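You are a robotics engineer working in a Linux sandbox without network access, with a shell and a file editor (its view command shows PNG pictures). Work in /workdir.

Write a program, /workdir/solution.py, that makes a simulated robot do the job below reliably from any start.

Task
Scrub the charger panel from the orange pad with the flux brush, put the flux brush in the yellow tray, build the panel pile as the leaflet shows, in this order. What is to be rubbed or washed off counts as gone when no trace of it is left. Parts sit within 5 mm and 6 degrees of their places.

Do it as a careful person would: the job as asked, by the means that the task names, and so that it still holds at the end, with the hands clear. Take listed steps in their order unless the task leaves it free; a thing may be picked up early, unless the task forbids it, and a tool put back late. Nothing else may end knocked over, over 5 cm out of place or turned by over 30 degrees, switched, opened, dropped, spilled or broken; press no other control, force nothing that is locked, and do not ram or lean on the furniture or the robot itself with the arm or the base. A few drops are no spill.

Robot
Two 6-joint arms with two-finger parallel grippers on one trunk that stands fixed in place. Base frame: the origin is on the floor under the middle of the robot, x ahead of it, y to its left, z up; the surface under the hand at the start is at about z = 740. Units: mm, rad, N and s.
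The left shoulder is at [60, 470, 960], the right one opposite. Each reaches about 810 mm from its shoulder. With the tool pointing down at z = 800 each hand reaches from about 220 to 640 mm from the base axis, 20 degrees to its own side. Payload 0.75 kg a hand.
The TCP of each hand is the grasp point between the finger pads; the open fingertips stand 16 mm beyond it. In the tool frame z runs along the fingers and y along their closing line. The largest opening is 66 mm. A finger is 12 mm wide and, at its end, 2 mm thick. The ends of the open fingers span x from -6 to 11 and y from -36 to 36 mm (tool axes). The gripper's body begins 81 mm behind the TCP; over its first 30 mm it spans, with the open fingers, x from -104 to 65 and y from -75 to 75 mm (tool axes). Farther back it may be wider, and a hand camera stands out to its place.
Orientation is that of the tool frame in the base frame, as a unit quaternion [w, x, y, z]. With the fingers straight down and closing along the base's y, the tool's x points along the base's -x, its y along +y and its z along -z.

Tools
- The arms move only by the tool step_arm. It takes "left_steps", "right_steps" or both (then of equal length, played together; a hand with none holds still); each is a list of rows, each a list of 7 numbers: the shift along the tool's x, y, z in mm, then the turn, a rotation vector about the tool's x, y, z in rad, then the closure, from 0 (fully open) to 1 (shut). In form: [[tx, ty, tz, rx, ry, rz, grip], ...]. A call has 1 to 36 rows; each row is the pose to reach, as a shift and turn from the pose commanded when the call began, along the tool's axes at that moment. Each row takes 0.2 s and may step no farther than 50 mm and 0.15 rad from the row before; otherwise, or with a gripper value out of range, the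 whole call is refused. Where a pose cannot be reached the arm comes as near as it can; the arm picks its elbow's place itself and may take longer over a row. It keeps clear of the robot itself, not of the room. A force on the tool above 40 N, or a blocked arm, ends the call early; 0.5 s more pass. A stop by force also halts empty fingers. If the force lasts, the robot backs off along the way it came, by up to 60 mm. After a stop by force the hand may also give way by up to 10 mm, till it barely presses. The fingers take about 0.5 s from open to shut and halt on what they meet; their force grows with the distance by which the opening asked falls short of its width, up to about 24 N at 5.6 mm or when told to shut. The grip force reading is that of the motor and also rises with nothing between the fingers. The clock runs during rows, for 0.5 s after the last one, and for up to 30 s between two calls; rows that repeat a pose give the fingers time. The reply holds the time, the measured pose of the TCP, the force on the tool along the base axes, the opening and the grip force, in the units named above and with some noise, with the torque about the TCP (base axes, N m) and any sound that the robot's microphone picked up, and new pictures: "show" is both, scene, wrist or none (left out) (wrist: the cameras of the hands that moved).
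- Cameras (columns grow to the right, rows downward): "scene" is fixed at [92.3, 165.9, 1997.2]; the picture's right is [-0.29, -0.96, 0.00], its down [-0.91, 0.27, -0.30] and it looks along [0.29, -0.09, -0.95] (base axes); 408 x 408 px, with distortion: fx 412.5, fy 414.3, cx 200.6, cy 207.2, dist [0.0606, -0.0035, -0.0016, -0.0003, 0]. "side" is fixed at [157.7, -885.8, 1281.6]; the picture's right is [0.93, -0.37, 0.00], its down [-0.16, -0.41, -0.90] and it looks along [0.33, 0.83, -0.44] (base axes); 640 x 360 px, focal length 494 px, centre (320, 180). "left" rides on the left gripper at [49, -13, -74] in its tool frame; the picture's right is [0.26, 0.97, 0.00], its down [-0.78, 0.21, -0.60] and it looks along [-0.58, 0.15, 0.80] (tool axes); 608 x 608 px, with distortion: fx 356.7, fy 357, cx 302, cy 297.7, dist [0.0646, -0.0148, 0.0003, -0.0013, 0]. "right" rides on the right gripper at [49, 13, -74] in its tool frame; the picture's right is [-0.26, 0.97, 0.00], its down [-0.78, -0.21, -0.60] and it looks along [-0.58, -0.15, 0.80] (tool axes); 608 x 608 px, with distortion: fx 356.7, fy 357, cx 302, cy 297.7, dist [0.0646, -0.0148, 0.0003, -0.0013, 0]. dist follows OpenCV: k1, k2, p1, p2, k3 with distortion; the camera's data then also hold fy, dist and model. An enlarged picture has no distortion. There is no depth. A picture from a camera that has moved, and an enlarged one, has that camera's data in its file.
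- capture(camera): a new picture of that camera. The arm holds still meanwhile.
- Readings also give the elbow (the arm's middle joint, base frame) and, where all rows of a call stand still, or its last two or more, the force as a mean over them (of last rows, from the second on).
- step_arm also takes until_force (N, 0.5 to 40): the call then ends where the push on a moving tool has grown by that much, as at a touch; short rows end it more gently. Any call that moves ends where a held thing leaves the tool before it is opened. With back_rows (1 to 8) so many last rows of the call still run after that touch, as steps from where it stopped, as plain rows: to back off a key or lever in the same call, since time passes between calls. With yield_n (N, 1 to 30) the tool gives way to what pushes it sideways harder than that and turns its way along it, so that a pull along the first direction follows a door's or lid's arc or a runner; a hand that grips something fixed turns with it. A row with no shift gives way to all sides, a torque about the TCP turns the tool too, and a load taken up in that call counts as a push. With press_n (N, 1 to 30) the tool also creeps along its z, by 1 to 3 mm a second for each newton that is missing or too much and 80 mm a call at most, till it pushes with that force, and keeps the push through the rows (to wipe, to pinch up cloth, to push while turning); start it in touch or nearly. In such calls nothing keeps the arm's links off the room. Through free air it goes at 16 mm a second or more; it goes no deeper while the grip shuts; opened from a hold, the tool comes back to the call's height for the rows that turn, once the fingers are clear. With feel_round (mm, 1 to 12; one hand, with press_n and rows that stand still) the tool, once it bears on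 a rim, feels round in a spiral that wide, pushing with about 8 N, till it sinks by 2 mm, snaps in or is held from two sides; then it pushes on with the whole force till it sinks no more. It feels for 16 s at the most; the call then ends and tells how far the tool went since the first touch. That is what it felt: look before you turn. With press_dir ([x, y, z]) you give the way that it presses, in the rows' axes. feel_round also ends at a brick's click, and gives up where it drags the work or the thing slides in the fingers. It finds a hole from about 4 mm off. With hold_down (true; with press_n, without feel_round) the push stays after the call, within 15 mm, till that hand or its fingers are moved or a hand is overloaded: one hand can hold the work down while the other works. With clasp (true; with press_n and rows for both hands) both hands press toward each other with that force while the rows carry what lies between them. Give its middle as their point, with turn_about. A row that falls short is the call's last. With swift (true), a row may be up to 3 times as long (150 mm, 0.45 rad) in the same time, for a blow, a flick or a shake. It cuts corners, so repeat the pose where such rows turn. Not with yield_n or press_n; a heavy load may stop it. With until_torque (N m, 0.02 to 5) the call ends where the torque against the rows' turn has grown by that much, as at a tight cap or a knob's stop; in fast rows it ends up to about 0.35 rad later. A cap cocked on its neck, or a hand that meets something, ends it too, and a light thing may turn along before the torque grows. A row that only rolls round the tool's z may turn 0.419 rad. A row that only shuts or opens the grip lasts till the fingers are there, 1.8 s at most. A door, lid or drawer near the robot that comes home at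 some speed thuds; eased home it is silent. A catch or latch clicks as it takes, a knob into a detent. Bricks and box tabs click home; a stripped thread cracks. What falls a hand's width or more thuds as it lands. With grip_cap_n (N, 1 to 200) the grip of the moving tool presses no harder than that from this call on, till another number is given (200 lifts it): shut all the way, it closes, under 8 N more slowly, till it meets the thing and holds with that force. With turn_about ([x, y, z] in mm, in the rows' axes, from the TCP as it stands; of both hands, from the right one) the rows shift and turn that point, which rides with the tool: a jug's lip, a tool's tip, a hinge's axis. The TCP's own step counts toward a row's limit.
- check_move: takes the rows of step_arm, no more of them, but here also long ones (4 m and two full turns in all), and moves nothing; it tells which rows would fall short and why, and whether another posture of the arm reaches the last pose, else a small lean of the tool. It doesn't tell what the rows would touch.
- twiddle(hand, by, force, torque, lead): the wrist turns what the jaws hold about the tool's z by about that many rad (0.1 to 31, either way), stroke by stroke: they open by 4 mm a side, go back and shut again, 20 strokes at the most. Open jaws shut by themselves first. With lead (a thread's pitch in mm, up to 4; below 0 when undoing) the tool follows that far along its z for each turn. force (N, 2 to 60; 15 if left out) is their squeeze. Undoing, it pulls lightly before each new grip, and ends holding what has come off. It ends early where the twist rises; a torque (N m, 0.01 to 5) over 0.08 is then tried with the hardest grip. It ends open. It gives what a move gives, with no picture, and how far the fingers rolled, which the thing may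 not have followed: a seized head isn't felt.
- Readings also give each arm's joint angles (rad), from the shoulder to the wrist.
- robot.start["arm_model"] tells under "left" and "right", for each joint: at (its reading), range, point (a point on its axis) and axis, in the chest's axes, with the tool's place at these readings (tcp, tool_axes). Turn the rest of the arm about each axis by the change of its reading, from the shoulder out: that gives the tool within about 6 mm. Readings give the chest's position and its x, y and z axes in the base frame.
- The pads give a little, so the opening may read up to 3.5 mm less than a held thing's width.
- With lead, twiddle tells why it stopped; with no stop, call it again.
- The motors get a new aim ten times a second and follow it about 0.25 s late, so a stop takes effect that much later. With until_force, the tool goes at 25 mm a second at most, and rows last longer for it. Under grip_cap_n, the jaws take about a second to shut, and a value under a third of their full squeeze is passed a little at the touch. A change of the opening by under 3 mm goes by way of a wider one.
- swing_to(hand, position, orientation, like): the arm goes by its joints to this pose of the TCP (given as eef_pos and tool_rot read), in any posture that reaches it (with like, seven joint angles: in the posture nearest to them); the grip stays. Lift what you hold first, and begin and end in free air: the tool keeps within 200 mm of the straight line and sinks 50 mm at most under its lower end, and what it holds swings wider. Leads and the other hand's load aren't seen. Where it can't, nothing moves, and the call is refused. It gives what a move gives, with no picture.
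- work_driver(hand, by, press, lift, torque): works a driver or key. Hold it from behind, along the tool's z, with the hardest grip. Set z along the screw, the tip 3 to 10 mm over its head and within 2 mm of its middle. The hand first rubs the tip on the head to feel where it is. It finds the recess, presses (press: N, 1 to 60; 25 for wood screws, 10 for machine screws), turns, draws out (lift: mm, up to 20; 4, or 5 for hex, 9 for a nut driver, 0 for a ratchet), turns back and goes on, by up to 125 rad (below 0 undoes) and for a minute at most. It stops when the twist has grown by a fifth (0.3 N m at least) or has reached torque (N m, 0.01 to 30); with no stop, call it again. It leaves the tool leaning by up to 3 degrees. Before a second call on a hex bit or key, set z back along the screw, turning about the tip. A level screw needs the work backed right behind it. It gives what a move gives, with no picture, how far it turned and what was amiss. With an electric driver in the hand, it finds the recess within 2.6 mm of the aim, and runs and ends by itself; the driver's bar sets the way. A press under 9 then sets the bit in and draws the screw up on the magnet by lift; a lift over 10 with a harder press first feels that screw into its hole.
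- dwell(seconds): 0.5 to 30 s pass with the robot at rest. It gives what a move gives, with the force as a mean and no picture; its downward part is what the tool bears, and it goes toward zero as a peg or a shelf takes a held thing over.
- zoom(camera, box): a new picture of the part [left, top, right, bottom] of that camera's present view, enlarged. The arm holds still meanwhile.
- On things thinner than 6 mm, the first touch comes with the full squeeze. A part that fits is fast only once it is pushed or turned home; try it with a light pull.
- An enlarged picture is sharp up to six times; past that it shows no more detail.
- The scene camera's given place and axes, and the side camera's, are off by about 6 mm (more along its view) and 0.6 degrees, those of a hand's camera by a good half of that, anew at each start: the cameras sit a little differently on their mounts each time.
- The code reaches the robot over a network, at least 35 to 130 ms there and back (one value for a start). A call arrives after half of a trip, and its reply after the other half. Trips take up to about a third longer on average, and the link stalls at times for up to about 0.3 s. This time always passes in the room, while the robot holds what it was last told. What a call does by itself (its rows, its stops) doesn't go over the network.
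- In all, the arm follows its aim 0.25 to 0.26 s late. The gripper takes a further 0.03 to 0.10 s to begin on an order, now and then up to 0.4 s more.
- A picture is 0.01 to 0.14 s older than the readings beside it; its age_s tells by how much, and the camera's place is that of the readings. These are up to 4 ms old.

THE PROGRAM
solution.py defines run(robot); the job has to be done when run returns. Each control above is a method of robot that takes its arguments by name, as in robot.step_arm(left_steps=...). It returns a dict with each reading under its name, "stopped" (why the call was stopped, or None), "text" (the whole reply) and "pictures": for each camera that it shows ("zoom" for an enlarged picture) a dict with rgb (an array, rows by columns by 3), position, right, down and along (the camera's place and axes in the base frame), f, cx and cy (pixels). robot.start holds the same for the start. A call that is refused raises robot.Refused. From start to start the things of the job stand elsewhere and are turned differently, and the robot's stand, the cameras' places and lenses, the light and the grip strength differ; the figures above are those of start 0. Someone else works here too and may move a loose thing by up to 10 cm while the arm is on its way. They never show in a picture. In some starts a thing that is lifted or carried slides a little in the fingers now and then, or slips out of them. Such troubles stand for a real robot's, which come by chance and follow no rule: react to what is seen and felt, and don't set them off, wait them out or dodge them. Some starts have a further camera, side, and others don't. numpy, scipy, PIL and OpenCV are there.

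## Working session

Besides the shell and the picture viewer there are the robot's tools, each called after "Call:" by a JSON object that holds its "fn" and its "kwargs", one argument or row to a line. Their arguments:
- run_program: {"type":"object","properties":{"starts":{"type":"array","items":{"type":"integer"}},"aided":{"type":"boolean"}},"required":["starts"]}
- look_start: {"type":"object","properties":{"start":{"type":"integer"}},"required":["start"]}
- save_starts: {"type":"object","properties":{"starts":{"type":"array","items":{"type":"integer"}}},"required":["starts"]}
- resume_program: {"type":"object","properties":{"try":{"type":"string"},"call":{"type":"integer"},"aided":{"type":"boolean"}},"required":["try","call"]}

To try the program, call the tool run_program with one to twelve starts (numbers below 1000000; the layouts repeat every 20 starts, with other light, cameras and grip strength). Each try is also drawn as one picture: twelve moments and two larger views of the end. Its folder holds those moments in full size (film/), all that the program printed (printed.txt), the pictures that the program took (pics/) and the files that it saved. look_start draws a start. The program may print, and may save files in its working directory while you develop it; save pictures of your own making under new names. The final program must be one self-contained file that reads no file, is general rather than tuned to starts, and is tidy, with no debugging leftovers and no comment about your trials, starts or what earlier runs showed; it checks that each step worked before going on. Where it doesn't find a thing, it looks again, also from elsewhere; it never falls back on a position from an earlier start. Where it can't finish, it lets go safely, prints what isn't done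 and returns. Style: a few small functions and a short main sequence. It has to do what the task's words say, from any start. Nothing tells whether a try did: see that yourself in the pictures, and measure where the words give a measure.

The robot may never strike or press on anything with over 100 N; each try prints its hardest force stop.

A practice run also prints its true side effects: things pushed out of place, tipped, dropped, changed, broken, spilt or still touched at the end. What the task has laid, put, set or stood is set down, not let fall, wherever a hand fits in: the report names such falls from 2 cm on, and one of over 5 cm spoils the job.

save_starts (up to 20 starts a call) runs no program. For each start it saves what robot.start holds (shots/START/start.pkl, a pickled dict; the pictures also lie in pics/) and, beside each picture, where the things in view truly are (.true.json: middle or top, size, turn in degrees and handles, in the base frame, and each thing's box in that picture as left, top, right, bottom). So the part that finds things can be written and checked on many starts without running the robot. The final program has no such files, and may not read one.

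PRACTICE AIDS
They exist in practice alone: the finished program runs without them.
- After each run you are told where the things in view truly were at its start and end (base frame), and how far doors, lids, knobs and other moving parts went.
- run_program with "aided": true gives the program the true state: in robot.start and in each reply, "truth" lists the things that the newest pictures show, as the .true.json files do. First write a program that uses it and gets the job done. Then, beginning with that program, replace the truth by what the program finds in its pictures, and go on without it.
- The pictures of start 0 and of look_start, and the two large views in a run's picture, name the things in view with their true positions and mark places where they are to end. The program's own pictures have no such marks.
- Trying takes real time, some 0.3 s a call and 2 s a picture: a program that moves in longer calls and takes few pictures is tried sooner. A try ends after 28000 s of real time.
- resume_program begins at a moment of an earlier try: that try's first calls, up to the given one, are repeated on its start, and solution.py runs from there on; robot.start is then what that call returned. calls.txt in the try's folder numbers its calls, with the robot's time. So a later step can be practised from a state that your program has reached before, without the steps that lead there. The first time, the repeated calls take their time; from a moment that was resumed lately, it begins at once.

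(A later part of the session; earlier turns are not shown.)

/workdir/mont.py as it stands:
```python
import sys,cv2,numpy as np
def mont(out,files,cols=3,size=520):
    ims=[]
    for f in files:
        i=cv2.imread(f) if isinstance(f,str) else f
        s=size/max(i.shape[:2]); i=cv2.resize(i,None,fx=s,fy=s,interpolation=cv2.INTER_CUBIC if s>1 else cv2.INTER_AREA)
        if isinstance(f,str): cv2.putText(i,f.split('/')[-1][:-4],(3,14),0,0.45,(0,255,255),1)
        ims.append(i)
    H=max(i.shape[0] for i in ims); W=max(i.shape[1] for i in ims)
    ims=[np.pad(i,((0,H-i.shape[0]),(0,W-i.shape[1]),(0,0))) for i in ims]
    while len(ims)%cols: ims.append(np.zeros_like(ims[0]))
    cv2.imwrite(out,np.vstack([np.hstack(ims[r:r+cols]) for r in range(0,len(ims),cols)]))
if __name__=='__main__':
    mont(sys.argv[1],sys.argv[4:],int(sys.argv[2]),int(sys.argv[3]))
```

Call:
{"fn": "run_program", "kwargs": {
  "starts": [0,1,2,3],
  "aided": true
}}

```text
start 0: the program ran to its end; ended at 1486 s after 641 calls; force stops 0; side effects: pile panel is still touched; pile panel was dropped, not set down; pile panel was dropped, not set down; pile panel was dropped, not set down; picture: runs/044_start0/film.png
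truly, at the start (base frame, mm): flux brush middle [371.0, -242.0, 747.0], turned 96.0 degrees; charger panel middle [389.0, 37.0, 754.0], turned 95.0 degrees; yellow tray top [585.0, -382.0, 744.0], turned -83.0 degrees; panel carrier middle [575.0, 34.0, 778.0], turned -89.0 degrees; charger panel middle [477.0, -185.0, 749.0], turned 85.0 degrees; charger panel middle [608.0, -192.0, 749.0], turned -86.0 degrees; separator sheet middle [588.0, 379.0, 838.0], turned -2.0 degrees; charger panel middle [375.0, 246.0, 749.0], turned 67.0 degrees; charger panel middle [509.0, 246.0, 749.0], turned -88.0 degrees; separator sheet middle [589.0, 419.0, 838.0], turned -2.0 degrees; charger panel middle [647.0, 261.0, 749.0], turned -106.0 degrees; cardboard cover middle [591.0, 462.0, 838.0], turned -2.0 degrees; orange pad middle [389.0, 37.0, 742.0], turned -87.0 degrees; yellow tray middle [585.0, -382.0, 750.0], turned -83.0 degrees
truly, at the end (base frame, mm): flux brush middle [371.0, -242.0, 747.0], turned 96.0 degrees; charger panel middle [389.0, 37.0, 754.0], turned 95.0 degrees; yellow tray top [585.0, -382.0, 744.0], turned -83.0 degrees; panel carrier middle [575.0, 34.0, 778.0], turned -89.0 degrees; charger panel middle [477.0, -185.0, 749.0], turned 85.0 degrees; charger panel middle [624.0, 39.0, 775.0], turned -82.0 degrees; separator sheet middle [575.0, 32.0, 765.0], turned -89.0 degrees; charger panel middle [528.0, 33.0, 755.0], turned -89.0 degrees; charger panel middle [620.0, 36.0, 755.0], turned -89.0 degrees; separator sheet middle [589.0, 419.0, 838.0], turned -2.0 degrees; charger panel middle [444.0, 199.0, 787.0], turned -14.0 degrees; cardboard cover middle [591.0, 462.0, 838.0], turned -2.0 degrees; orange pad middle [389.0, 37.0, 742.0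], turned -87.0 degrees; sheet holder middle [590.0, 422.0, 762.0], turned -92.0 degrees
truly, parts that move: bottom left small parts cabinet drawer slides from 0 (shut) to 125 (open) mm: 0 at the start, 0 to 0 on the way, 0 at the end; third left small parts cabinet drawer slides from 0 (shut) to 125 (open) mm: 0 at the start, 0 to 0 on the way, 0 at the end; second left small parts cabinet drawer slides from 0 (shut) to 125 (open) mm: 0 at the start, 0 to 0 on the way, 0 at the end; third second small parts cabinet drawer slides from 0 (shut) to 125 (open) mm: 0 at the start, 0 to 0 on the way, 0 at the end; bottom right small parts cabinet drawer slides from 0 (shut) to 125 (open) mm: 0 at the start, 0 to 0 on the way, 0 at the end
k 414 panel 15/79 [0. 0. 0. 0. 0. 0.]
fallen False [ 539.24 -366.96  790.48] 49.52360208335503 722.1518878637793
look 415 panel 3/12 [0. 0. 0. 0. 0. 0.]
look 416 panel 2/59 [0. 0. 0. 0. 0. 0.]
fallen False [609.76 444.99 795.08] 139.76415881317132 751.6744630905112
look 417 panel 9/79 [0. 0. 0. 0. 0. 0.]
look 418 panel 15/79 [0. 0. 0. 0. 0. 0.]
fallen False [ 603.02 -350.95  799.43] 56.581419343166154 727.2702174875819
look 419 panel 5/59 [0. 0. 0. 0. 0. 0.]
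look 420 panel 8/59 [0. 0. 0. 0. 0. 0.]
fallen False [ 834.03 -253.13  801.65] 150.61259984745143 751.519125116038
look 421 panel 7/54 [0. 0. 0. 0. 0. 0.]
look 422 panel 12/59 [0. 0. 0. 0. 0. 0.]
fallen False [311.86 423.87 779.  ] 140.49491573588043 712.3470759743541
look 423 panel 0/59 [0. 0. 0. 0. 0. 0.]
look 424 panel 0/59 [0. 0. 0. 0. 0. 0.]
fallen False [873.14 -43.66 761.48] 179.9999833568877 743.8790567634755
look 425 panel 3/42 [0. 0. 0. 0. 0. 0.]
look 426 panel 4/46 [0. 0. 0. 0. 0. 0.]
fallen False [572.3  112.16 791.01] 124.10433917955116 734.5964885416147
look 427 panel 4/59 [0. 0. 0. 0. 0. 0.]
look 428 panel 8/59 [0. 0. 0. 0. 0. 0.]
fallen False [1049.06 -243.75  743.22] 163.826467009778 702.7663076953837
look 429 panel 7/12 [0. 0. 0. 0. 0. 0.]
look 430 panel 9/15 [0. 0. 0. 0. 0. 0.]
fallen False [ 321.17 -299.62  779.55] 146.97143375544908 732.650477566303
look 431 panel 8/27 [0. 0. 0. 0. 0. 0.]
look 432 panel 23/45 [0. 0. 0. 0. 0. 0.]
fallen False [ 321.58 -352.75  723.17] 122.8861360858346 672.8646687278853
look 433 panel 8/40 [0. 0. 0. 0. 0. 0.]
look 434 panel 13/57 [0. 0. 0. 0. 0. 0.]
fallen False [ 326.05 -433.46  758.54] 140.136145863562 700.3260664732941
look 435 panel 0/0 [0. 0. 0. 0. 0. 0.]
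look 436 panel 0/0 [0. 0. 0. 0. 0. 0.]
solution.py:889: RuntimeWarning: invalid value encountered in arccos
  SAY('fallen', found.holds(), twist(first.T)[:3], np.arccos(first.T[2, 2]) / DEG, apply(first.T, first.shell())[:, 2].min())
fallen False [591.88 210.69 761.94] nan 744.3443981052638
The panel was not found again.
FOUND panel fallen [486.2 192.1 752.7] 1 true ([447.0, 199.0, 752.0], 3) look 436
next move [444.  200.3 754.5  -0.    0.   -0.2] ['left', 7, '']
look 437 panel 29/30 [  4.2  -0.9 -11.8  -0.3  -0.8  -0.3]
look 438 panel 32/35 [-0.2  0.8  0.9 -0.6 -0.7  0.1]
landed t=1483 off [-0.1 -0.2  0.5 -0.2 -0.3  0.3] F [0.4, -1.1, 4.5]
   then t=1483 off [-0.1 -0.2  0.5 -0.2 -0.3  0.3] F [0.4, -1.1, 4.5]
width 22.9
look 439 panel 10/11 [ 0.2  0.9 -1.2  0.7  0.8  0.2]
Stopped on purpose.

start 1: the program ran to its end; ended at 665 s after 400 calls; force stops 0; side effects: pile panel was dropped, not set down; pile panel was dropped, not set down; pile panel was dropped, not set down; picture: runs/044_start1/film.png
truly, at the start (base frame, mm): flux brush middle [367.0, -262.0, 747.0], turned 90.0 degrees; charger panel middle [370.0, 33.0, 754.0], turned 90.0 degrees; yellow tray top [600.0, -373.0, 744.0], turned -76.0 degrees; panel carrier middle [598.0, 46.0, 778.0], turned -88.0 degrees; charger panel middle [486.0, -175.0, 749.0], turned -93.0 degrees; charger panel middle [625.0, -176.0, 749.0], turned 76.0 degrees; separator sheet middle [573.0, 388.0, 838.0], turned -10.0 degrees; charger panel middle [373.0, 266.0, 749.0], turned -84.0 degrees; charger panel middle [503.0, 265.0, 749.0], turned -89.0 degrees; separator sheet middle [580.0, 427.0, 838.0], turned -10.0 degrees; charger panel middle [641.0, 265.0, 749.0], turned -87.0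 degrees; cardboard cover middle [588.0, 470.0, 838.0], turned -10.0 degrees; orange pad middle [370.0, 33.0, 742.0], turned -92.0 degrees; yellow tray middle [600.0, -373.0, 750.0], turned -76.0 degrees
truly, at the end (base frame, mm): flux brush middle [367.0, -262.0, 747.0], turned 90.0 degrees; charger panel middle [370.0, 33.0, 754.0], turned 90.0 degrees; yellow tray top [600.0, -373.0, 744.0], turned -76.0 degrees; panel carrier middle [598.0, 46.0, 778.0], turned -88.0 degrees; charger panel middle [486.0, -175.0, 749.0], turned -93.0 degrees; charger panel middle [625.0, -176.0, 749.0], turned 76.0 degrees; separator sheet middle [599.0, 47.0, 765.0], turned -88.0 degrees; charger panel middle [609.0, 81.0, 775.0], turned 135.0 degrees; charger panel middle [644.0, 47.0, 755.0], turned -89.0 degrees; separator sheet middle [580.0, 427.0, 838.0], turned -10.0 degrees; charger panel middle [551.0, 45.0, 755.0], turned -89.0 degrees; cardboard cover middle [588.0, 470.0, 838.0], turned -10.0 degrees
truly, parts that move: bottom left small parts cabinet drawer slides from 0 (shut) to 125 (open) mm: 0 at the start, 0 to 0 on the way, 0 at the end; bottom right small parts cabinet drawer slides from 0 (shut) to 125 (open) mm: 0 at the start, 0 to 0 on the way, 0 at the end; third left small parts cabinet drawer slides from 0 (shut) to 125 (open) mm: 0 at the start, 0 to 0 on the way, 0 at the end; second left small parts cabinet drawer slides from 0 (shut) to 125 (open) mm: 0 at the start, 0 to 0 on the way, 0 at the end; top left small parts cabinet drawer slides from 0 (shut) to 125 (open) mm: 0 at the start, 0 to 0 on the way, 0 at the end
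 2.8  1.9 -0.   3.7 -5.8 -3.8]
look 164 panel 2/71 [ 1.2  5.7 -5.2  1.8  7.7 -2.8]
Trouble: the panel is not where it was.
look 165 carrier 32/36 [ 0.  0.  0. -0. -0.  0.]
look 166 holder 64/70 [ 0.  0. -0.  0. -0.  0.]
look 167 tray 28/28 [ 0. -0. -0.  0.  0. -0.]
look 168 pad 28/28 [-0. -0.  0. -0.  0. -0.]
look 169 panel 58/59 [ 0.  0. -0.  0.  0.  0.]
look 170 panel 79/79 [-0.  0.  0. -0. -0. -0.]
look 171 panel 79/79 [-0.  0.  0.  0. -0. -0.]
look 172 panel 57/59 [-0.   0.4  0.   0.  -0.  -0. ]
look 173 brush 44/44 [-0. -0. -0.  0. -0.  0.]
next move [284.6 220.6 759.2  -0.8   1.3  -0.9] ['left', 10, '']
look 174 panel 0/66 [-0.6 -0.2  3.1  0.2  0.1  0.1]
look 175 panel 3/68 [  3.8  -0.3   2.5  -5.1  -9.5 -11.3]
Trouble: the panel is not where it was.
look 176 carrier 32/36 [-0. -0.  0. -0. -0. -0.]
look 177 holder 54/70 [ 0.1  0.1 -0.   0.  -0.  -0. ]
look 178 tray 28/28 [ 0.  0. -0.  0.  0.  0.]
look 179 pad 28/28 [ 0.  0.  0. -0.  0.  0.]
look 180 panel 58/59 [-0.  0. -0.  0.  0. -0.]
look 181 panel 79/79 [ 0.  0.  0. -0. -0.  0.]
look 182 panel 79/79 [ 0.  0.  0.  0. -0.  0.]
look 183 panel 56/59 [ 0.  -0.1 -0.  -0.  -0.   0. ]
look 184 brush 44/44 [ 0.  0. -0.  0. -0. -0.]
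next move [284.6 220.5 759.2  -0.8   1.3  -0.9] ['left', 10, '']
look 185 panel 1/71 [ 1.9  3.2 -5.3 -1.7  0.5 -1.6]
look 186 panel 2/75 [  3.7   1.5 -18.1   8.9  -3.2   3. ]
Trouble: the panel is not where it was.
look 187 carrier 32/36 [-0.  0.  0. -0. -0.  0.]
look 188 holder 54/70 [ 0.  0. -0.  0. -0. -0.]
look 189 tray 28/28 [-0. -0. -0.  0.  0. -0.]
look 190 pad 28/28 [ 0. -0.  0. -0.  0. -0.]
look 191 panel 58/59 [ 0. -0. -0.  0.  0.  0.]
look 192 panel 79/79 [-0. -0.  0. -0. -0. -0.]
look 193 panel 79/79 [-0. -0.  0.  0. -0.  0.]
look 194 panel 57/59 [ 0.  -1.3 -0.1  0.  -0.  -0. ]
look 195 brush 44/44 [-0. -0. -0.  0. -0.  0.]
next move [284.6 219.2 759.1  -0.8   1.3  -0.9] ['left', 10, '']
look 196 panel 0/66 [-1.4  0.4  9.6  1.2  0.3 -0.4]
look 197 panel 4/71 [ 5.5  9.7 -0.5 -4.2  4.9 -8.3]
Trouble: the panel is not where it was.
look 198 carrier 32/36 [-0. -0.  0. -0. -0.  0.]
look 199 holder 54/70 [ 0. -0. -0.  0. -0.  0.]
look 200 tray 28/28 [-0.  0. -0.  0.  0.  0.]
look 201 pad 28/28 [-0.  0.  0. -0.  0.  0.]
look 202 panel 58/59 [-0.  0. -0.  0.  0.  0.]
look 203 panel 79/79 [ 0.  0.  0. -0. -0.  0.]
look 204 panel 79/79 [ 0. -0.  0.  0. -0. -0.]
look 205 panel 57/59 [ 0.   0.2  0.   0.  -0.  -0. ]
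look 206 brush 44/44 [-0. -0. -0.  0. -0. -0.]
Not done: STUCK

start 2: the program ran to its end; ended at 382 s after 248 calls; force stops 0; side effects: none; picture: runs/044_start2/film.png
truly, at the start (base frame, mm): flux brush middle [251.0, -192.0, 747.0], turned 90.0 degrees; charger panel middle [286.0, 70.0, 754.0], turned 94.0 degrees; yellow tray top [493.0, -335.0, 744.0], turned -90.0 degrees; panel carrier middle [480.0, 93.0, 778.0], turned -96.0 degrees; charger panel middle [390.0, -156.0, 749.0], turned -88.0 degrees; charger panel middle [563.0, -167.0, 749.0], turned -85.0 degrees; separator sheet middle [547.0, 447.0, 838.0], turned 5.0 degrees; charger panel middle [275.0, 306.0, 749.0], turned -102.0 degrees; charger panel middle [419.0, 322.0, 749.0], turned -104.0 degrees; separator sheet middle [544.0, 487.0, 838.0], turned 5.0 degrees; charger panel middle [565.0, 318.0, 749.0], turned -82.0 degrees; cardboard cover middle [540.0, 530.0, 838.0], turned 5.0 degrees; orange pad middle [286.0, 70.0, 742.0], turned -88.0 degrees; sheet holder middle [544.0, 490.0, 762.0], turned -85.0 degrees; leaflet middle [749.0, 123.0, 873.0], turned -87.0 degrees
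truly, at the end (base frame, mm): flux brush middle [251.0, -192.0, 747.0], turned 90.0 degrees; charger panel middle [288.0, 69.0, 754.0], turned 96.0 degrees; yellow tray top [493.0, -335.0, 744.0], turned -90.0 degrees; panel carrier middle [480.0, 93.0, 778.0], turned -96.0 degrees; charger panel middle [390.0, -156.0, 749.0], turned -88.0 degrees; charger panel middle [563.0, -167.0, 749.0], turned -85.0 degrees; separator sheet middle [547.0, 447.0, 838.0], turned 5.0 degrees; charger panel middle [433.0, 98.0, 755.0], turned -96.0 degrees; charger panel middle [419.0, 322.0, 749.0], turned -104.0 degrees; separator sheet middle [544.0, 487.0, 838.0], turned 5.0 degrees; charger panel middle [624.0, 266.0, 767.0], turned -87.0 degrees; cardboard cover middle [540.0, 530.0, 838.0], turned 5.0 degrees
truly, parts that move: bottom left small parts cabinet drawer slides from 0 (shut) to 125 (open) mm: 0 at the start, 0 to 0 on the way, 0 at the end; bottom second small parts cabinet drawer slides from 0 (shut) to 125 (open) mm: 0 at the start, 0 to 0 on the way, 0 at the end; bottom right small parts cabinet drawer slides from 0 (shut) to 125 (open) mm: 0 at the start, 0 to 0 on the way, 0 at the end; bottom third small parts cabinet drawer slides from 0 (shut) to 125 (open) mm: 0 at the start, 0 to 0 on the way, 0 at the end; third right small parts cabinet drawer slides from 0 (shut) to 125 (open) mm: 0 at the start, 0 to 0 on the way, 0 at the end; third left small parts cabinet drawer slides from 0 (shut) to 125 (open) mm: 0 at the start, 0 to 0 on the way, 0 at the end; second left small parts cabinet drawer slides from 0 (shut) to 125 (open) mm: 0 at the start, 0 to 0 on the way, 0 at the end; third second small parts cabinet drawer slides from 0 (shut) to 125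 (open) mm: 0 at the start, 0 to 0 on the way, 0 at the end
it was.
look 105 carrier 46/46 [-0.  0.  0.  0. -0. -0.]
look 106 holder 59/82 [ 0.   0.1 -0.   0.   0.  -0. ]
look 107 tray 26/26 [ 0. -0. -0.  0.  0. -0.]
look 108 pad 26/26 [ 0.  0. -0. -0.  0.  0.]
look 109 panel 79/79 [-0.  0. -0. -0.  0. -0.]
look 110 panel 59/59 [ 0.  0. -0. -0. -0.  0.]
look 111 panel 43/78 [ 0.1  0.1  0.   0.  -0.   0. ]
look 112 panel 79/79 [ 0. -0. -0.  0.  0.  0.]
look 113 panel 79/79 [ 0.  0.  0. -0.  0.  0.]
look 114 panel 79/79 [ 0.  0. -0.  0. -0.  0.]
look 115 brush 44/44 [ 0.  0. -0.  0. -0.  0.]
look 116 panel 43/78 [0. 0. 0. 0. 0. 0.]
FOUND panel flat [632.1 266.5 748.8] 0 true ([624.0, 266.0, 767.0], 27) look 116
next move [632.1 266.5 740.    0.    0.   -1.5] ['left', 10, '']
look 117 panel 16/75 [-3.3 -1.3  9.1  2.2 -1.2  1.9]
look 118 panel 30/73 [-6.7 -3.4 13.1 -0.2 -3.  -3.5]
Trouble: the panel is not where it was.
look 119 carrier 46/46 [ 0.  0.  0.  0. -0.  0.]
look 120 holder 50/83 [ 0.2  0.3  0.   0.   0.  -0.1]
look 121 tray 26/26 [-0. -0. -0.  0.  0. -0.]
look 122 pad 26/26 [-0. -0. -0. -0.  0. -0.]
look 123 panel 79/79 [ 0. -0. -0. -0.  0.  0.]
look 124 panel 59/59 [-0. -0. -0. -0. -0. -0.]
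look 125 panel 43/78 [ 0.1  0.1  0.   0.  -0.   0. ]
look 126 panel 79/79 [ 0.  0. -0.  0.  0. -0.]
look 127 panel 79/79 [-0. -0.  0. -0.  0.  0.]
look 128 panel 79/79 [-0. -0. -0.  0. -0.  0.]
look 129 brush 44/44 [ 0. -0. -0.  0. -0. -0.]
look 130 panel 43/78 [0. 0. 0. 0. 0. 0.]
FOUND panel flat [632.  266.5 748.8] 0 true ([624.0, 266.0, 767.0], 27) look 130
next move [632.  266.5 740.    0.    0.   -1.5] ['left', 10, '']
look 131 panel 17/75 [-2.7 -0.8  8.2  2.8 -1.6  1.7]
look 132 panel 30/73 [-6.5 -3.6 13.8 -0.3 -3.1 -3.4]
Trouble: the panel is not where it was.
look 133 carrier 46/46 [ 0. -0.  0.  0. -0.  0.]
look 134 holder 49/83 [-0.1 -0.2 -0.   0.   0.   0. ]
look 135 tray 26/26 [ 0.  0. -0.  0.  0.  0.]
look 136 pad 26/26 [ 0. -0. -0. -0.  0.  0.]
look 137 panel 79/79 [-0. -0. -0. -0.  0. -0.]
look 138 panel 59/59 [-0.  0. -0. -0. -0. -0.]
look 139 panel 43/78 [ 0.1  0.1  0.   0.  -0.   0. ]
look 140 panel 79/79 [-0. -0. -0.  0.  0.  0.]
look 141 panel 79/79 [ 0.  0.  0. -0.  0. -0.]
look 142 panel 79/79 [ 0.  0. -0.  0. -0. -0.]
look 143 brush 44/44 [-0.  0. -0.  0. -0.  0.]
look 144 holder 51/83 [0. 0. 0. 0. 0. 0.]
FOUND holder flat [546.6 488.1 762.5] 0 true None look 144
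look 145 panel 42/78 [0. 0. 0. 0. 0. 0.]
FOUND panel flat [632.2 266.5 748.8] 0 true ([624.0, 266.0, 767.0], 27) look 145
Not done: STUCK

start 3: the program ran to its end; ended at 682 s after 384 calls; force stops 0; side effects: pile panel is still touched; pile panel is still touched; pile panel was dropped, not set down; pile panel was dropped, not set down; picture: runs/044_start3/film.png
truly, at the start (base frame, mm): flux brush middle [369.0, -303.0, 747.0], turned 103.0 degrees; charger panel middle [385.0, -81.0, 754.0], turned 88.0 degrees; yellow tray top [621.0, -478.0, 744.0], turned -74.0 degrees; panel carrier middle [584.0, -54.0, 778.0], turned -90.0 degrees; charger panel middle [520.0, -286.0, 749.0], turned -93.0 degrees; charger panel middle [660.0, -270.0, 749.0], turned -74.0 degrees; separator sheet middle [469.0, 283.0, 838.0], turned 0.0 degrees; charger panel middle [374.0, 152.0, 749.0], turned -106.0 degrees; charger panel middle [514.0, 173.0, 749.0], turned -91.0 degrees; separator sheet middle [470.0, 323.0, 838.0], turned 0.0 degrees; charger panel middle [686.0, 169.0, 749.0], turned -100.0 degrees; cardboard cover middle [470.0, 366.0, 838.0], turned 0.0 degrees; orange pad middle [385.0, -81.0, 742.0], turned -94.0 degrees; sheet holder middle [470.0, 326.0, 762.0], turned -90.0 degrees
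truly, at the end (base frame, mm): flux brush middle [369.0, -303.0, 747.0], turned 103.0 degrees; charger panel middle [385.0, -81.0, 754.0], turned 88.0 degrees; yellow tray top [621.0, -478.0, 744.0], turned -74.0 degrees; panel carrier middle [577.0, -54.0, 778.0], turned -93.0 degrees; charger panel middle [621.0, -59.0, 755.0], turned -92.0 degrees; charger panel middle [104.0, -75.0, 842.0], turned -48.0 degrees; separator sheet middle [578.0, -55.0, 765.0], turned -93.0 degrees; charger panel middle [531.0, -52.0, 755.0], turned -93.0 degrees; charger panel middle [514.0, 173.0, 749.0], turned -91.0 degrees; separator sheet middle [470.0, 323.0, 838.0], turned 0.0 degrees; charger panel middle [684.0, 169.0, 780.0], turned -100.0 degrees; cardboard cover middle [470.0, 366.0, 838.0], turned 0.0 degrees; sheet holder middle [470.0, 326.0, 762.0], turned -90.0 degrees; leaflet middle [864.0, -97.0, 873.0], turned -88.0 degrees; orange pad middle [385.0, -81.0, 742.0], turned -94.0 degrees; bottom left small parts cabinet drawer middle [915.0, -54.0, 1079.0], slid to 0.0 (shut 0.0, open 125.0)
truly, parts that move: bottom left small parts cabinet drawer slides from 0 (shut) to 125 (open) mm: 0 at the start, 0 to 0 on the way, 0 at the end; bottom second small parts cabinet drawer slides from 0 (shut) to 125 (open) mm: 0 at the start, 0 to 0 on the way, 0 at the end; bottom right small parts cabinet drawer slides from 0 (shut) to 125 (open) mm: 0 at the start, 0 to 0 on the way, 0 at the end; bottom third small parts cabinet drawer slides from 0 (shut) to 125 (open) mm: 0 at the start, 0 to 0 on the way, 0 at the end; third third small parts cabinet drawer slides from 0 (shut) to 125 (open) mm: 0 at the start, 0 to 0 on the way, 0 at the end; third right small parts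 cabinet drawer slides from 0 (shut) to 125 (open) mm: 0 at the start, 0 to 0 on the way, 0 at the end
 0.1 -0.1]
look 179 carrier 32/34 [ 0.2  0.8  0.   0.  -0.  -0.4]
look 180 panel 25/28 [ 0.  -0.   0.1  0.1 -0.4 -0. ]
look 181 panel 37/38 [ 2.9  1.5  0.   0.   0.  -0.8]
look 182 panel 40/40 [ 0.6  0.5  0.   0.  -0.   0.2]
over goal t=578 off [-1.  -0.6 -0.9 -0.   0.3  0.1] F [-0.9, -1.2, -7.3]
landed t=580 off [ 0.1  0.7  0.6  0.1 -0.4  0.4] F [-8.7, -6.1, 3.3]
   then t=580 off [ 0.1  0.7  0.6  0.1 -0.4  0.4] F [-8.7, -6.1, 3.3]
look 183 carrier 43/46 [ 0.  -0.1  0.   0.  -0.  -0. ]
off carrier [ 0.  0.  0. -0. -0. -0.]
look 184 panel 79/79 [ 0.6 -0.   0.  -0.   0.   0.4]
off panel [ -0.03 -45.45   6.    -0.    -0.     0.38]
look 185 panel 79/79 [ 0. -0. -0. -0.  0. -0.]
off panel [ 1.99 44.68  6.   -0.   -0.    0.55]
   TRUE carrier [577.0, -54.0, 778.0] -93.0 [('char', [2.7, 44.2, 15.0], 1.0, 0), ('char', [0.4, -46.0, 15.0], 0.0, 0)]
===== step 2 t=592.2 calls=347 cpu=227 wall=01:03:42
left Pinch(point=(0, 93, 0), inward=(0, -1, 0), span=172, sink=2, angle=np.float64(0.3490658503988659), side=-1) 20.0 33.99999999999999
look 186 separator 13/14 [ 1.9 -1.6  0.2 -0.1 -0.1 -0.6]
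at sheet t=602 off [-0.1 -0.5 -1.2  0.2 -0.  -0.4] F [0.9, 0.0, 3.9]
width 1.5
look 187 carrier 19/23 [-0.2 -0.5  0.   0.  -0.  -0. ]
look 188 separator 31/31 [ 2.7  0.5 -0.4  0.6 -0.6  0.2]
above t=617 off [ 0.2 -0.6 -0.5 -0.2  0.1 -0.1] F [7.3, -11.8, -7.0]
down t=619 off [ 1.2  1.2  1.9  0.  -0.2  0.3] F [-4.7, 10.2, 4.5]
down t=621 off [ 0.9  0.3  2.2  0.1 -0.4  0.1] F [-5.4, 10.1, 5.8]
down t=622 off [ 1.1  0.3  3.3 -0.1 -0.3  0.3] F [-6.6, 9.8, 5.6]
low t=626 off [ 0.2 -0.6  1.4  0.  -0.2 -0. ] F [-6.6, 8.6, 4.8]
snap 189
free t=628 off [0.9 0.4 0.2 0.3 0.1 0. ] F [9.3, -13.5, -10.8]
look 190 carrier 41/46 [ 1.5 -0.2  0.   0.  -0.   0.1]
off carrier [-0.  0.  0. -0. -0.  0.]
look 191 separator 31/34 [ 1. -0.  0.  0. -0. -0.]
off separator [ -0.19  -0.44  25.2  180.    -0.18   0.  ]
   TRUE carrier [577.0, -54.0, 778.0] -93.0 [('char', [2.7, 44.2, 15.0], 1.0, 0), ('sepa', [0.9, 1.1, 25.0], 0.0, 180), ('char', [0.4, -46.0, 15.0], 0.0, 0)]
===== step 3 t=635.4 calls=372 cpu=231 wall=01:04:42
next move [687.4 158.1 740.    0.    0.   -1.8] ['left', 14, '']
look 192 panel 72/72 [-0.4 -2.6  0.3 -0.2  0.  -0.1]
look 193 panel 46/46 [ 0.1  0.8 -0.2 -0.2 -0.2 -0.3]
landed t=678 off [ 0.7  1.   1.  -0.3 -0.2  0. ] F [-4.8, 3.6, 4.9]
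   then t=678 off [ 0.7  1.   1.  -0.3 -0.2  0. ] F [-4.8, 3.6, 4.9]
width 22.6
look 194 panel 24/27 [ 0.9 -0.8  0.6 -0.2 -0.   0.1]
Stopped on purpose.
```

```bash
cd /workdir; for s in 0 1 2 3; do echo "--- $s"; grep -E "^(DROP|FOUND|Trouble|=====|Not done|The |next|fallen True|Stopped)" runs/044_start$s/printed.txt | grep -v "dropped on purpose" | sed 's/  */ /g' | cut -c1-140 | head -70; done
```

```text
--- 0
===== step 0 t=0.0 calls=0 cpu=0 wall=00:48:10
===== step 1 t=132.5 calls=47 cpu=43 wall=00:50:51
next move [509.3 248.9 740. 0. -0. -1.5] ['left', 18, '']
DROP 1 panel [605. 100. 852.] t 158.1
fallen True [597.58 139.82 745.21] 2.0978397874017034 741.9952900535831
FOUND panel fallen [597.6 139.5 754. ] 2 true ([604.0, 97.0, 755.0], 0) look 27
next move [597.6 139.8 745.2 0. 0. -1.3] ['left', 14, '']
Trouble: the panel is not where it was.
next move [605. 101.1 749.1 0. 0. -1.3] ['left', 14, '']
next move [647.1 265.2 740. 0. 0. -1.8] ['left', 10, '']
DROP 2 panel [ 674. 191. 1107.] t 272.1
FOUND panel flat [609.1 217.2 748.8] 180 true ([609.0, 213.0, 749.0], 180) look 64
next move [375.4 247.8 740. 0. -0. 1.2] ['left', 10, '']
===== step 2 t=334.4 calls=191 cpu=80 wall=00:55:28
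===== step 3 t=380.3 calls=218 cpu=83 wall=00:56:23
next move [ 612.3 -187.4 740. 0. 0. -1.5] ['right', 26, '']
DROP 3 panel [338. 250. 844.] t 426.8
FOUND panel flat [336.9 248.8 748.8] 0 true ([337.0, 248.0, 749.0], 0) look 93
next move [336.9 248.8 740. -0. -0. -2.2] ['left', 2, '']
DROP 4 panel [462. 276. 859.] t 473.2
fallen True [288.72 232.08 798.66] 100.00902284183921 726.9160240439683
FOUND panel fallen [280.1 231.9 797.1] 100 true ([464.0, 276.0, 749.0], 0) look 111
next turn_over [288.7 232.1 798.7 1. -1.5 -0.8] ['left', '', '', '', '', '']
Trouble: the panel is not where it was.
next turn_over [288.7 231.1 798.6 1. -1.5 -0.8] ['left', '', '', '', '', '']
Trouble: the fingers missed the panel.
FOUND panel flat [464. 278.7 748.8] 0 true ([464.0, 276.0, 749.0], 0) look 145
next move [464. 278.7 740. 0. 0. -0.1] ['left', 14, '']
DROP 5 panel [630. 69. 875.] t 611.0
fallen True [ 310.64 -225.76 788.99] 132.5963368493189 713.4892397735438
FOUND panel fallen [ 304.7 -223.3 783. ] 133 true ([477.0, -185.0, 749.0], 0) look 189
next turn_over [ 310.6 -225.8 789. -1.3 -1.9 0.2] ['left', '', '', '', '', '']
Trouble: the panel is not where it was.
fallen True [589.83 233.82 749.12] 141.40248391194643 705.1888681225645
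FOUND panel fallen [585.7 237.4 742.2] 141 true ([609.0, 213.0, 749.0], 180) look 224
next turn_over [589.8 233.8 749.1 1.2 -2.5 -0.9] ['left', '', '', '', '', '']
Trouble: the panel is not where it was.
fallen True [593.23 248.7 755.13] 140.7729303597523 713.3145269377225
FOUND panel fallen [588.9 252.2 748.3] 141 true ([609.0, 213.0, 749.0], 180) look 256
next turn_over [593.2 248.7 755.1 -2.3 -1. 0.4] ['left', '', '', '', '', '']
Trouble: the panel is not where it was.
fallen True [616.03 229.81 719.06] 140.08095958796358 659.5735468246878
FOUND panel fallen [612. 233.8 712.3] 140 true ([609.0, 213.0, 749.0], 180) look 287
next turn_over [616. 229.8 719.1 1.6 -2.3 -1. ] ['left', '', '', '', '', '']
Trouble: the panel is not where it was.
fallen True [633.75 248.08 759.48] 179.87387690629419 741.6984457994138
FOUND panel fallen [633.7 248.1 750.7] 180 true ([609.0, 213.0, 749.0], 180) look 300
next turn_over [633.7 248.1 759.5 1.3 -2.8 0. ] ['left', '', '', '', '', '']
DROP 6 panel [405. 220. 901.] t 1073.5
fallen True [484.59 198.24 756.39] 179.3247585324832 738.2578762700964
FOUND panel fallen [484.6 198.1 747.6] 179 true ([445.0, 185.0, 749.0], 180) look 316
fallen True [450.94 188.41 738.47] 156.86871601885863 687.3583320563453
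FOUND panel fallen [454.4 188.3 730.4] 157 true ([445.0, 185.0, 749.0], 180) look 326
next turn_over [450.9 188.4 738.5 3. 0.4 0.6] ['left', '', '', '', '', '']
Trouble: the panel is not where it was.
fallen True [406.07 178.4 759.97] 179.27869326793066 741.2863161877991
FOUND panel fallen [406. 178.3 751.2] 179 true ([445.0, 185.0, 749.0], 180) look 343
next turn_over [406.1 178.4 760. 3.1 0.4 -0. ] ['left', '', '', '', '', '']
Trouble: the panel is not where it was.
next turn_over [442.1 188.2 769.2 3.1 0.4 -0. ] ['left', '', '', '', '', '']
DROP 7 panel [ 565. 296. 1145.] t 1255.1
fallen True [407.51 209.41 745.61] 2.624914077354807 743.0622017146637
FOUND panel fallen [407.7 209.8 754.4] 3 true ([447.0, 199.0, 752.0], 3) look 387
fallen True [486.21 191.86 743.89] 1.4287852566823398 742.6045497761127
FOUND panel fallen [486.2 192.1 752.7] 1 true ([447.0, 199.0, 752.0], 3) look 389
next move [407.5 209.4 745.6 -0. 0. -0.2] ['left', 7, '']
Trouble: the panel is not where it was.
The panel was not found again.
FOUND panel fallen [486.2 192.1 752.7] 1 true ([447.0, 199.0, 752.0], 3) look 436
next move [444. 200.3 754.5 -0. 0. -0.2] ['left', 7, '']
--- 1
===== step 0 t=0.0 calls=0 cpu=0 wall=00:48:10
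===== step 1 t=127.8 calls=48 cpu=43 wall=00:50:47
next move [499.7 263.1 740. -0. -0. -1.6] ['left', 18, '']
DROP 1 panel [ 579. 196. 1058.] t 152.5
fallen True [607. 163.11 754.76] 6.300073132943316 745.898717795386
FOUND panel fallen [606.7 162.2 763.5] 6 true ([610.0, 165.0, 764.0], 6) look 27
fallen True [638.53 262.97 739.57] 0.5741267875949544 738.6664183679416
FOUND panel fallen [638.5 263. 748.4] 1 true ([641.0, 265.0, 749.0], 0) look 29
next move [607. 163.1 754.8 0.1 0.1 -1.9] ['left', 18, '']
next move [638.5 263. 739.6 -0. -0. -1.5] ['left', 10, '']
DROP 2 panel [ 665. 231. 1095.] t 245.6
FOUND panel flat [653.1 246. 748.8] 0 true ([656.0, 248.0, 749.0], 0) look 53
next move [653.1 246. 740. 0. -0. -1.6] ['left', 10, '']
DROP 3 panel [613. 136. 887.] t 283.6
fallen True [615.8 136.7 757.73] 12.542561119128555 740.1248856211699
FOUND panel fallen [615.8 138.6 766.3] 13 true ([619.0, 141.0, 767.0], 13) look 69
fallen True [639.36 44.45 747.1 ] 0.3349947238912864 746.5741369398517
FOUND panel fallen [639.3 44.5 755.9] 0 true ([644.0, 47.0, 755.0], 0) look 81
next move [615.8 136.7 757.7 -0.2 -0.2 -1.6] ['left', 10, '']
DROP 4 panel [568. 45. 879.] t 365.7
fallen True [568.74 44.35 755.81] 9.769723798630132 747.8347262371777
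FOUND panel fallen [567.2 44.3 764.5] 10 true ([572.0, 47.0, 763.0], 11) look 97
fallen True [639.55 44.34 746.8 ] 0.38091759464063046 746.364986453671
FOUND panel fallen [639.6 44.3 755.6] 0 true ([644.0, 47.0, 755.0], 0) look 99
next move [568.7 44.3 755.8 0.1 -0.1 -1.6] ['left', 14, '']
===== step 2 t=445.3 calls=247 cpu=152 wall=00:58:27
===== step 3 t=487.3 calls=271 cpu=154 wall=00:59:17
next move [369.6 264.1 740. -0. -0. -1.5] ['left', 14, '']
DROP 5 panel [ 539. 213. 1380.] t 515.1
fallen True [284.62 219.51 759.15] 81.89173249626506 687.918730267168
FOUND panel fallen [293.3 219.6 760.4] 82 true ([370.0, 33.0, 754.0], 180) look 129
next move [284.6 219.5 759.2 -0.8 1.3 -0.9] ['left', 10, '']
Trouble: the panel is not where it was.
next move [284.6 219.7 759.2 -0.8 1.3 -0.9] ['left', 10, '']
Trouble: the panel is not where it was.
next move [284.6 219.4 759.1 -0.8 1.3 -0.9] ['left', 10, '']
Trouble: the panel is not where it was.
next move [284.6 220.2 759.2 -0.8 1.3 -0.9] ['left', 10, '']
Trouble: the panel is not where it was.
next move [284.6 220.6 759.2 -0.8 1.3 -0.9] ['left', 10, '']
Trouble: the panel is not where it was.
next move [284.6 220.5 759.2 -0.8 1.3 -0.9] ['left', 10, '']
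Trouble: the panel is not where it was.
next move [284.6 219.2 759.1 -0.8 1.3 -0.9] ['left', 10, '']
Trouble: the panel is not where it was.
Not done: STUCK
--- 2
===== step 0 t=0.0 calls=0 cpu=0 wall=00:48:09
===== step 1 t=114.3 calls=47 cpu=38 wall=00:50:31
next move [276.9 304.1 740. -0. -0. -1.8] ['left', 6, '']
DROP 1 panel [339. 149. 898.] t 132.1
fallen True [337.66 143.2 757.88] 18.02097890449195 744.2135474067637
FOUND panel fallen [340.3 143.7 766.3] 18 true ([339.0, 146.0, 768.0], 18) look 27
FOUND panel flat [288.3 67.1 753.8] 180 true ([288.0, 69.0, 754.0], 180) look 36
next move [337.7 143.2 757.9 -0.3 0.2 -1.4] ['left', 2, '']
next move [567.5 315.6 740. -0. -0. -1.4] ['left', 10, '']
DROP 2 panel [ 641. 257. 1097.] t 233.1
FOUND panel flat [631.3 266.4 748.8] 0 true ([624.0, 266.0, 767.0], 27) look 60
next move [631.3 266.4 740. 0. 0. -1.5] ['left', 10, '']
Trouble: the panel is not where it was.
FOUND panel flat [632.1 266.5 748.8] 0 true ([624.0, 266.0, 767.0], 27) look 74
next move [632.1 266.5 740. 0. 0. -1.5] ['left', 10, '']
Trouble: the panel is not where it was.
FOUND panel flat [632.1 266.5 748.8] 0 true ([624.0, 266.0, 767.0], 27) look 88
next move [632.1 266.5 740. 0. 0. -1.5] ['left', 10, '']
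Trouble: the panel is not where it was.
FOUND panel flat [632. 266.5 748.8] 0 true ([624.0, 266.0, 767.0], 27) look 102
next move [632. 266.5 740. 0. 0. -1.5] ['left', 10, '']
Trouble: the panel is not where it was.
FOUND panel flat [632.1 266.5 748.8] 0 true ([624.0, 266.0, 767.0], 27) look 116
next move [632.1 266.5 740. 0. 0. -1.5] ['left', 10, '']
Trouble: the panel is not where it was.
FOUND panel flat [632. 266.5 748.8] 0 true ([624.0, 266.0, 767.0], 27) look 130
next move [632. 266.5 740. 0. 0. -1.5] ['left', 10, '']
Trouble: the panel is not where it was.
FOUND holder flat [546.6 488.1 762.5] 0 true None look 144
FOUND panel flat [632.2 266.5 748.8] 0 true ([624.0, 266.0, 767.0], 27) look 145
Not done: STUCK
--- 3
===== step 0 t=0.0 calls=0 cpu=0 wall=00:48:10
===== step 1 t=111.3 calls=45 cpu=38 wall=00:50:36
next move [ 659.7 -281.3 740. 0. 0. -1.3] ['right', 14, '']
DROP 1 panel [ 718. -170. 1036.] t 134.3
fallen True [ 723.07 -222.87 745.76] 3.8953617861598486 739.6076625084095
FOUND panel fallen [ 723.3 -223.4 754.5] 4 true ([724.0, -212.0, 754.0], 3) look 27
next move [ 723.1 -222.9 745.8 0. 0.1 -1.6] ['right', 14, '']
DROP 2 panel [ 733. -241. 903.] t 180.2
FOUND panel flat [ 724.4 -246.4 748.8] 0 true ([724.0, -235.0, 752.0], 3) look 43
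next move [ 724.4 -246.4 740. 0. -0. -1.6] ['right', 14, '']
DROP 3 panel [ 719. -239. 957.] t 219.7
next move [ 717.6 -207.1 737.4 0. -0. -1.8] ['right', 14, '']
Trouble: the carrier is not where it was.
DROP 4 panel [ 111. -76. 1062.] t 263.7
next move [ 109.1 -76.9 1063. -0.3 0.2 -0.8] ['right', 14, '']
Trouble: the panel is not where it was.
DROP 5 panel [ 19. -167. 1160.] t 274.1
FOUND panel flat [431.8 418.8 748.8] 0 true ([514.0, 173.0, 749.0], 0) look 88
next move [ 518.7 -296.6 740. 0. 0. -1.6] ['right', 14, '']
DROP 6 panel [ 634. -107. 960.] t 339.8
FOUND panel flat [431.5 418.8 748.8] 0 true ([514.0, 173.0, 749.0], 0) look 105
FOUND panel flat [ 603. -125.3 754.8] 0 true ([603.0, -115.0, 755.0], 0) look 112
next move [ 603. -125.3 746. 0. -0. -2.1] ['right', 10, '']
DROP 7 panel [621. -89. 881.] t 401.6
fallen True [635.46 -46.42 746.16] 0.7538340537318096 744.9660142592438
FOUND panel fallen [635.4 -46.5 755. ] 1 true ([624.0, -74.0, 755.0], 0) look 140
fallen True [ 611.88 -123.54 749.21] 1.2562007527982406 747.4354121561865
FOUND panel fallen [ 611.9 -123.4 758. ] 1 true ([624.0, -74.0, 755.0], 0) look 142
next move [ 611.9 -123.5 749.2 -0. -0. -1.9] ['right', 10, '']
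Trouble: the panel is not where it was.
FOUND panel flat [431.5 418.8 748.8] 0 true ([514.0, 173.0, 749.0], 0) look 166
next move [623.2 -85.6 752.6 -0. -0. -1.9] ['right', 10, '']
next move [375. 142.4 740. -0. 0. -1.8] ['right', 14, '']
===== step 2 t=592.2 calls=347 cpu=227 wall=01:03:42
===== step 3 t=635.4 calls=372 cpu=231 wall=01:04:42
next move [687.4 158.1 740. 0. 0. -1.8] ['left', 14, '']
Stopped on purpose.
```

```bash
cd /workdir; python mont.py /tmp/a.png 4 400 runs/044_start0/look027.jpg runs/044_start0/look111.jpg runs/044_start0/look189.jpg runs/044_start0/look224.jpg runs/044_start0/look316.jpg runs/044_start1/look129.jpg runs/044_start2/look060.jpg runs/044_start3/look088.jpg runs/044_start3/look140.jpg runs/044_start3/look142.jpg runs/044_start0/look387.jpg runs/044_start0/look300.jpg; grep -hE "^look (27|111|189|224|316|387|300) " runs/044_start0/printed.txt;  grep -hE "^look (129) " runs/044_start1/printed.txt; grep -hE "^look (88|140|142) " runs/044_start3/printed.txt
```

```text
look 27 panel 62/79 [0. 0. 0. 0. 0. 0.]
look 111 panel 57/59 [0. 0. 0. 0. 0. 0.]
look 189 panel 13/16 [0. 0. 0. 0. 0. 0.]
look 224 panel 53/59 [0. 0. 0. 0. 0. 0.]
look 300 panel 45/59 [0. 0. 0. 0. 0. 0.]
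look 316 panel 41/59 [0. 0. 0. 0. 0. 0.]
look 387 panel 58/79 [0. 0. 0. 0. 0. 0.]
look 129 panel 57/59 [0. 0. 0. 0. 0. 0.]
look 88 panel 8/10 [0. 0. 0. 0. 0. 0.]
look 140 panel 60/79 [0. 0. 0. 0. 0. 0.]
look 142 panel 58/79 [0. 0. 0. 0. 0. 0.]
```

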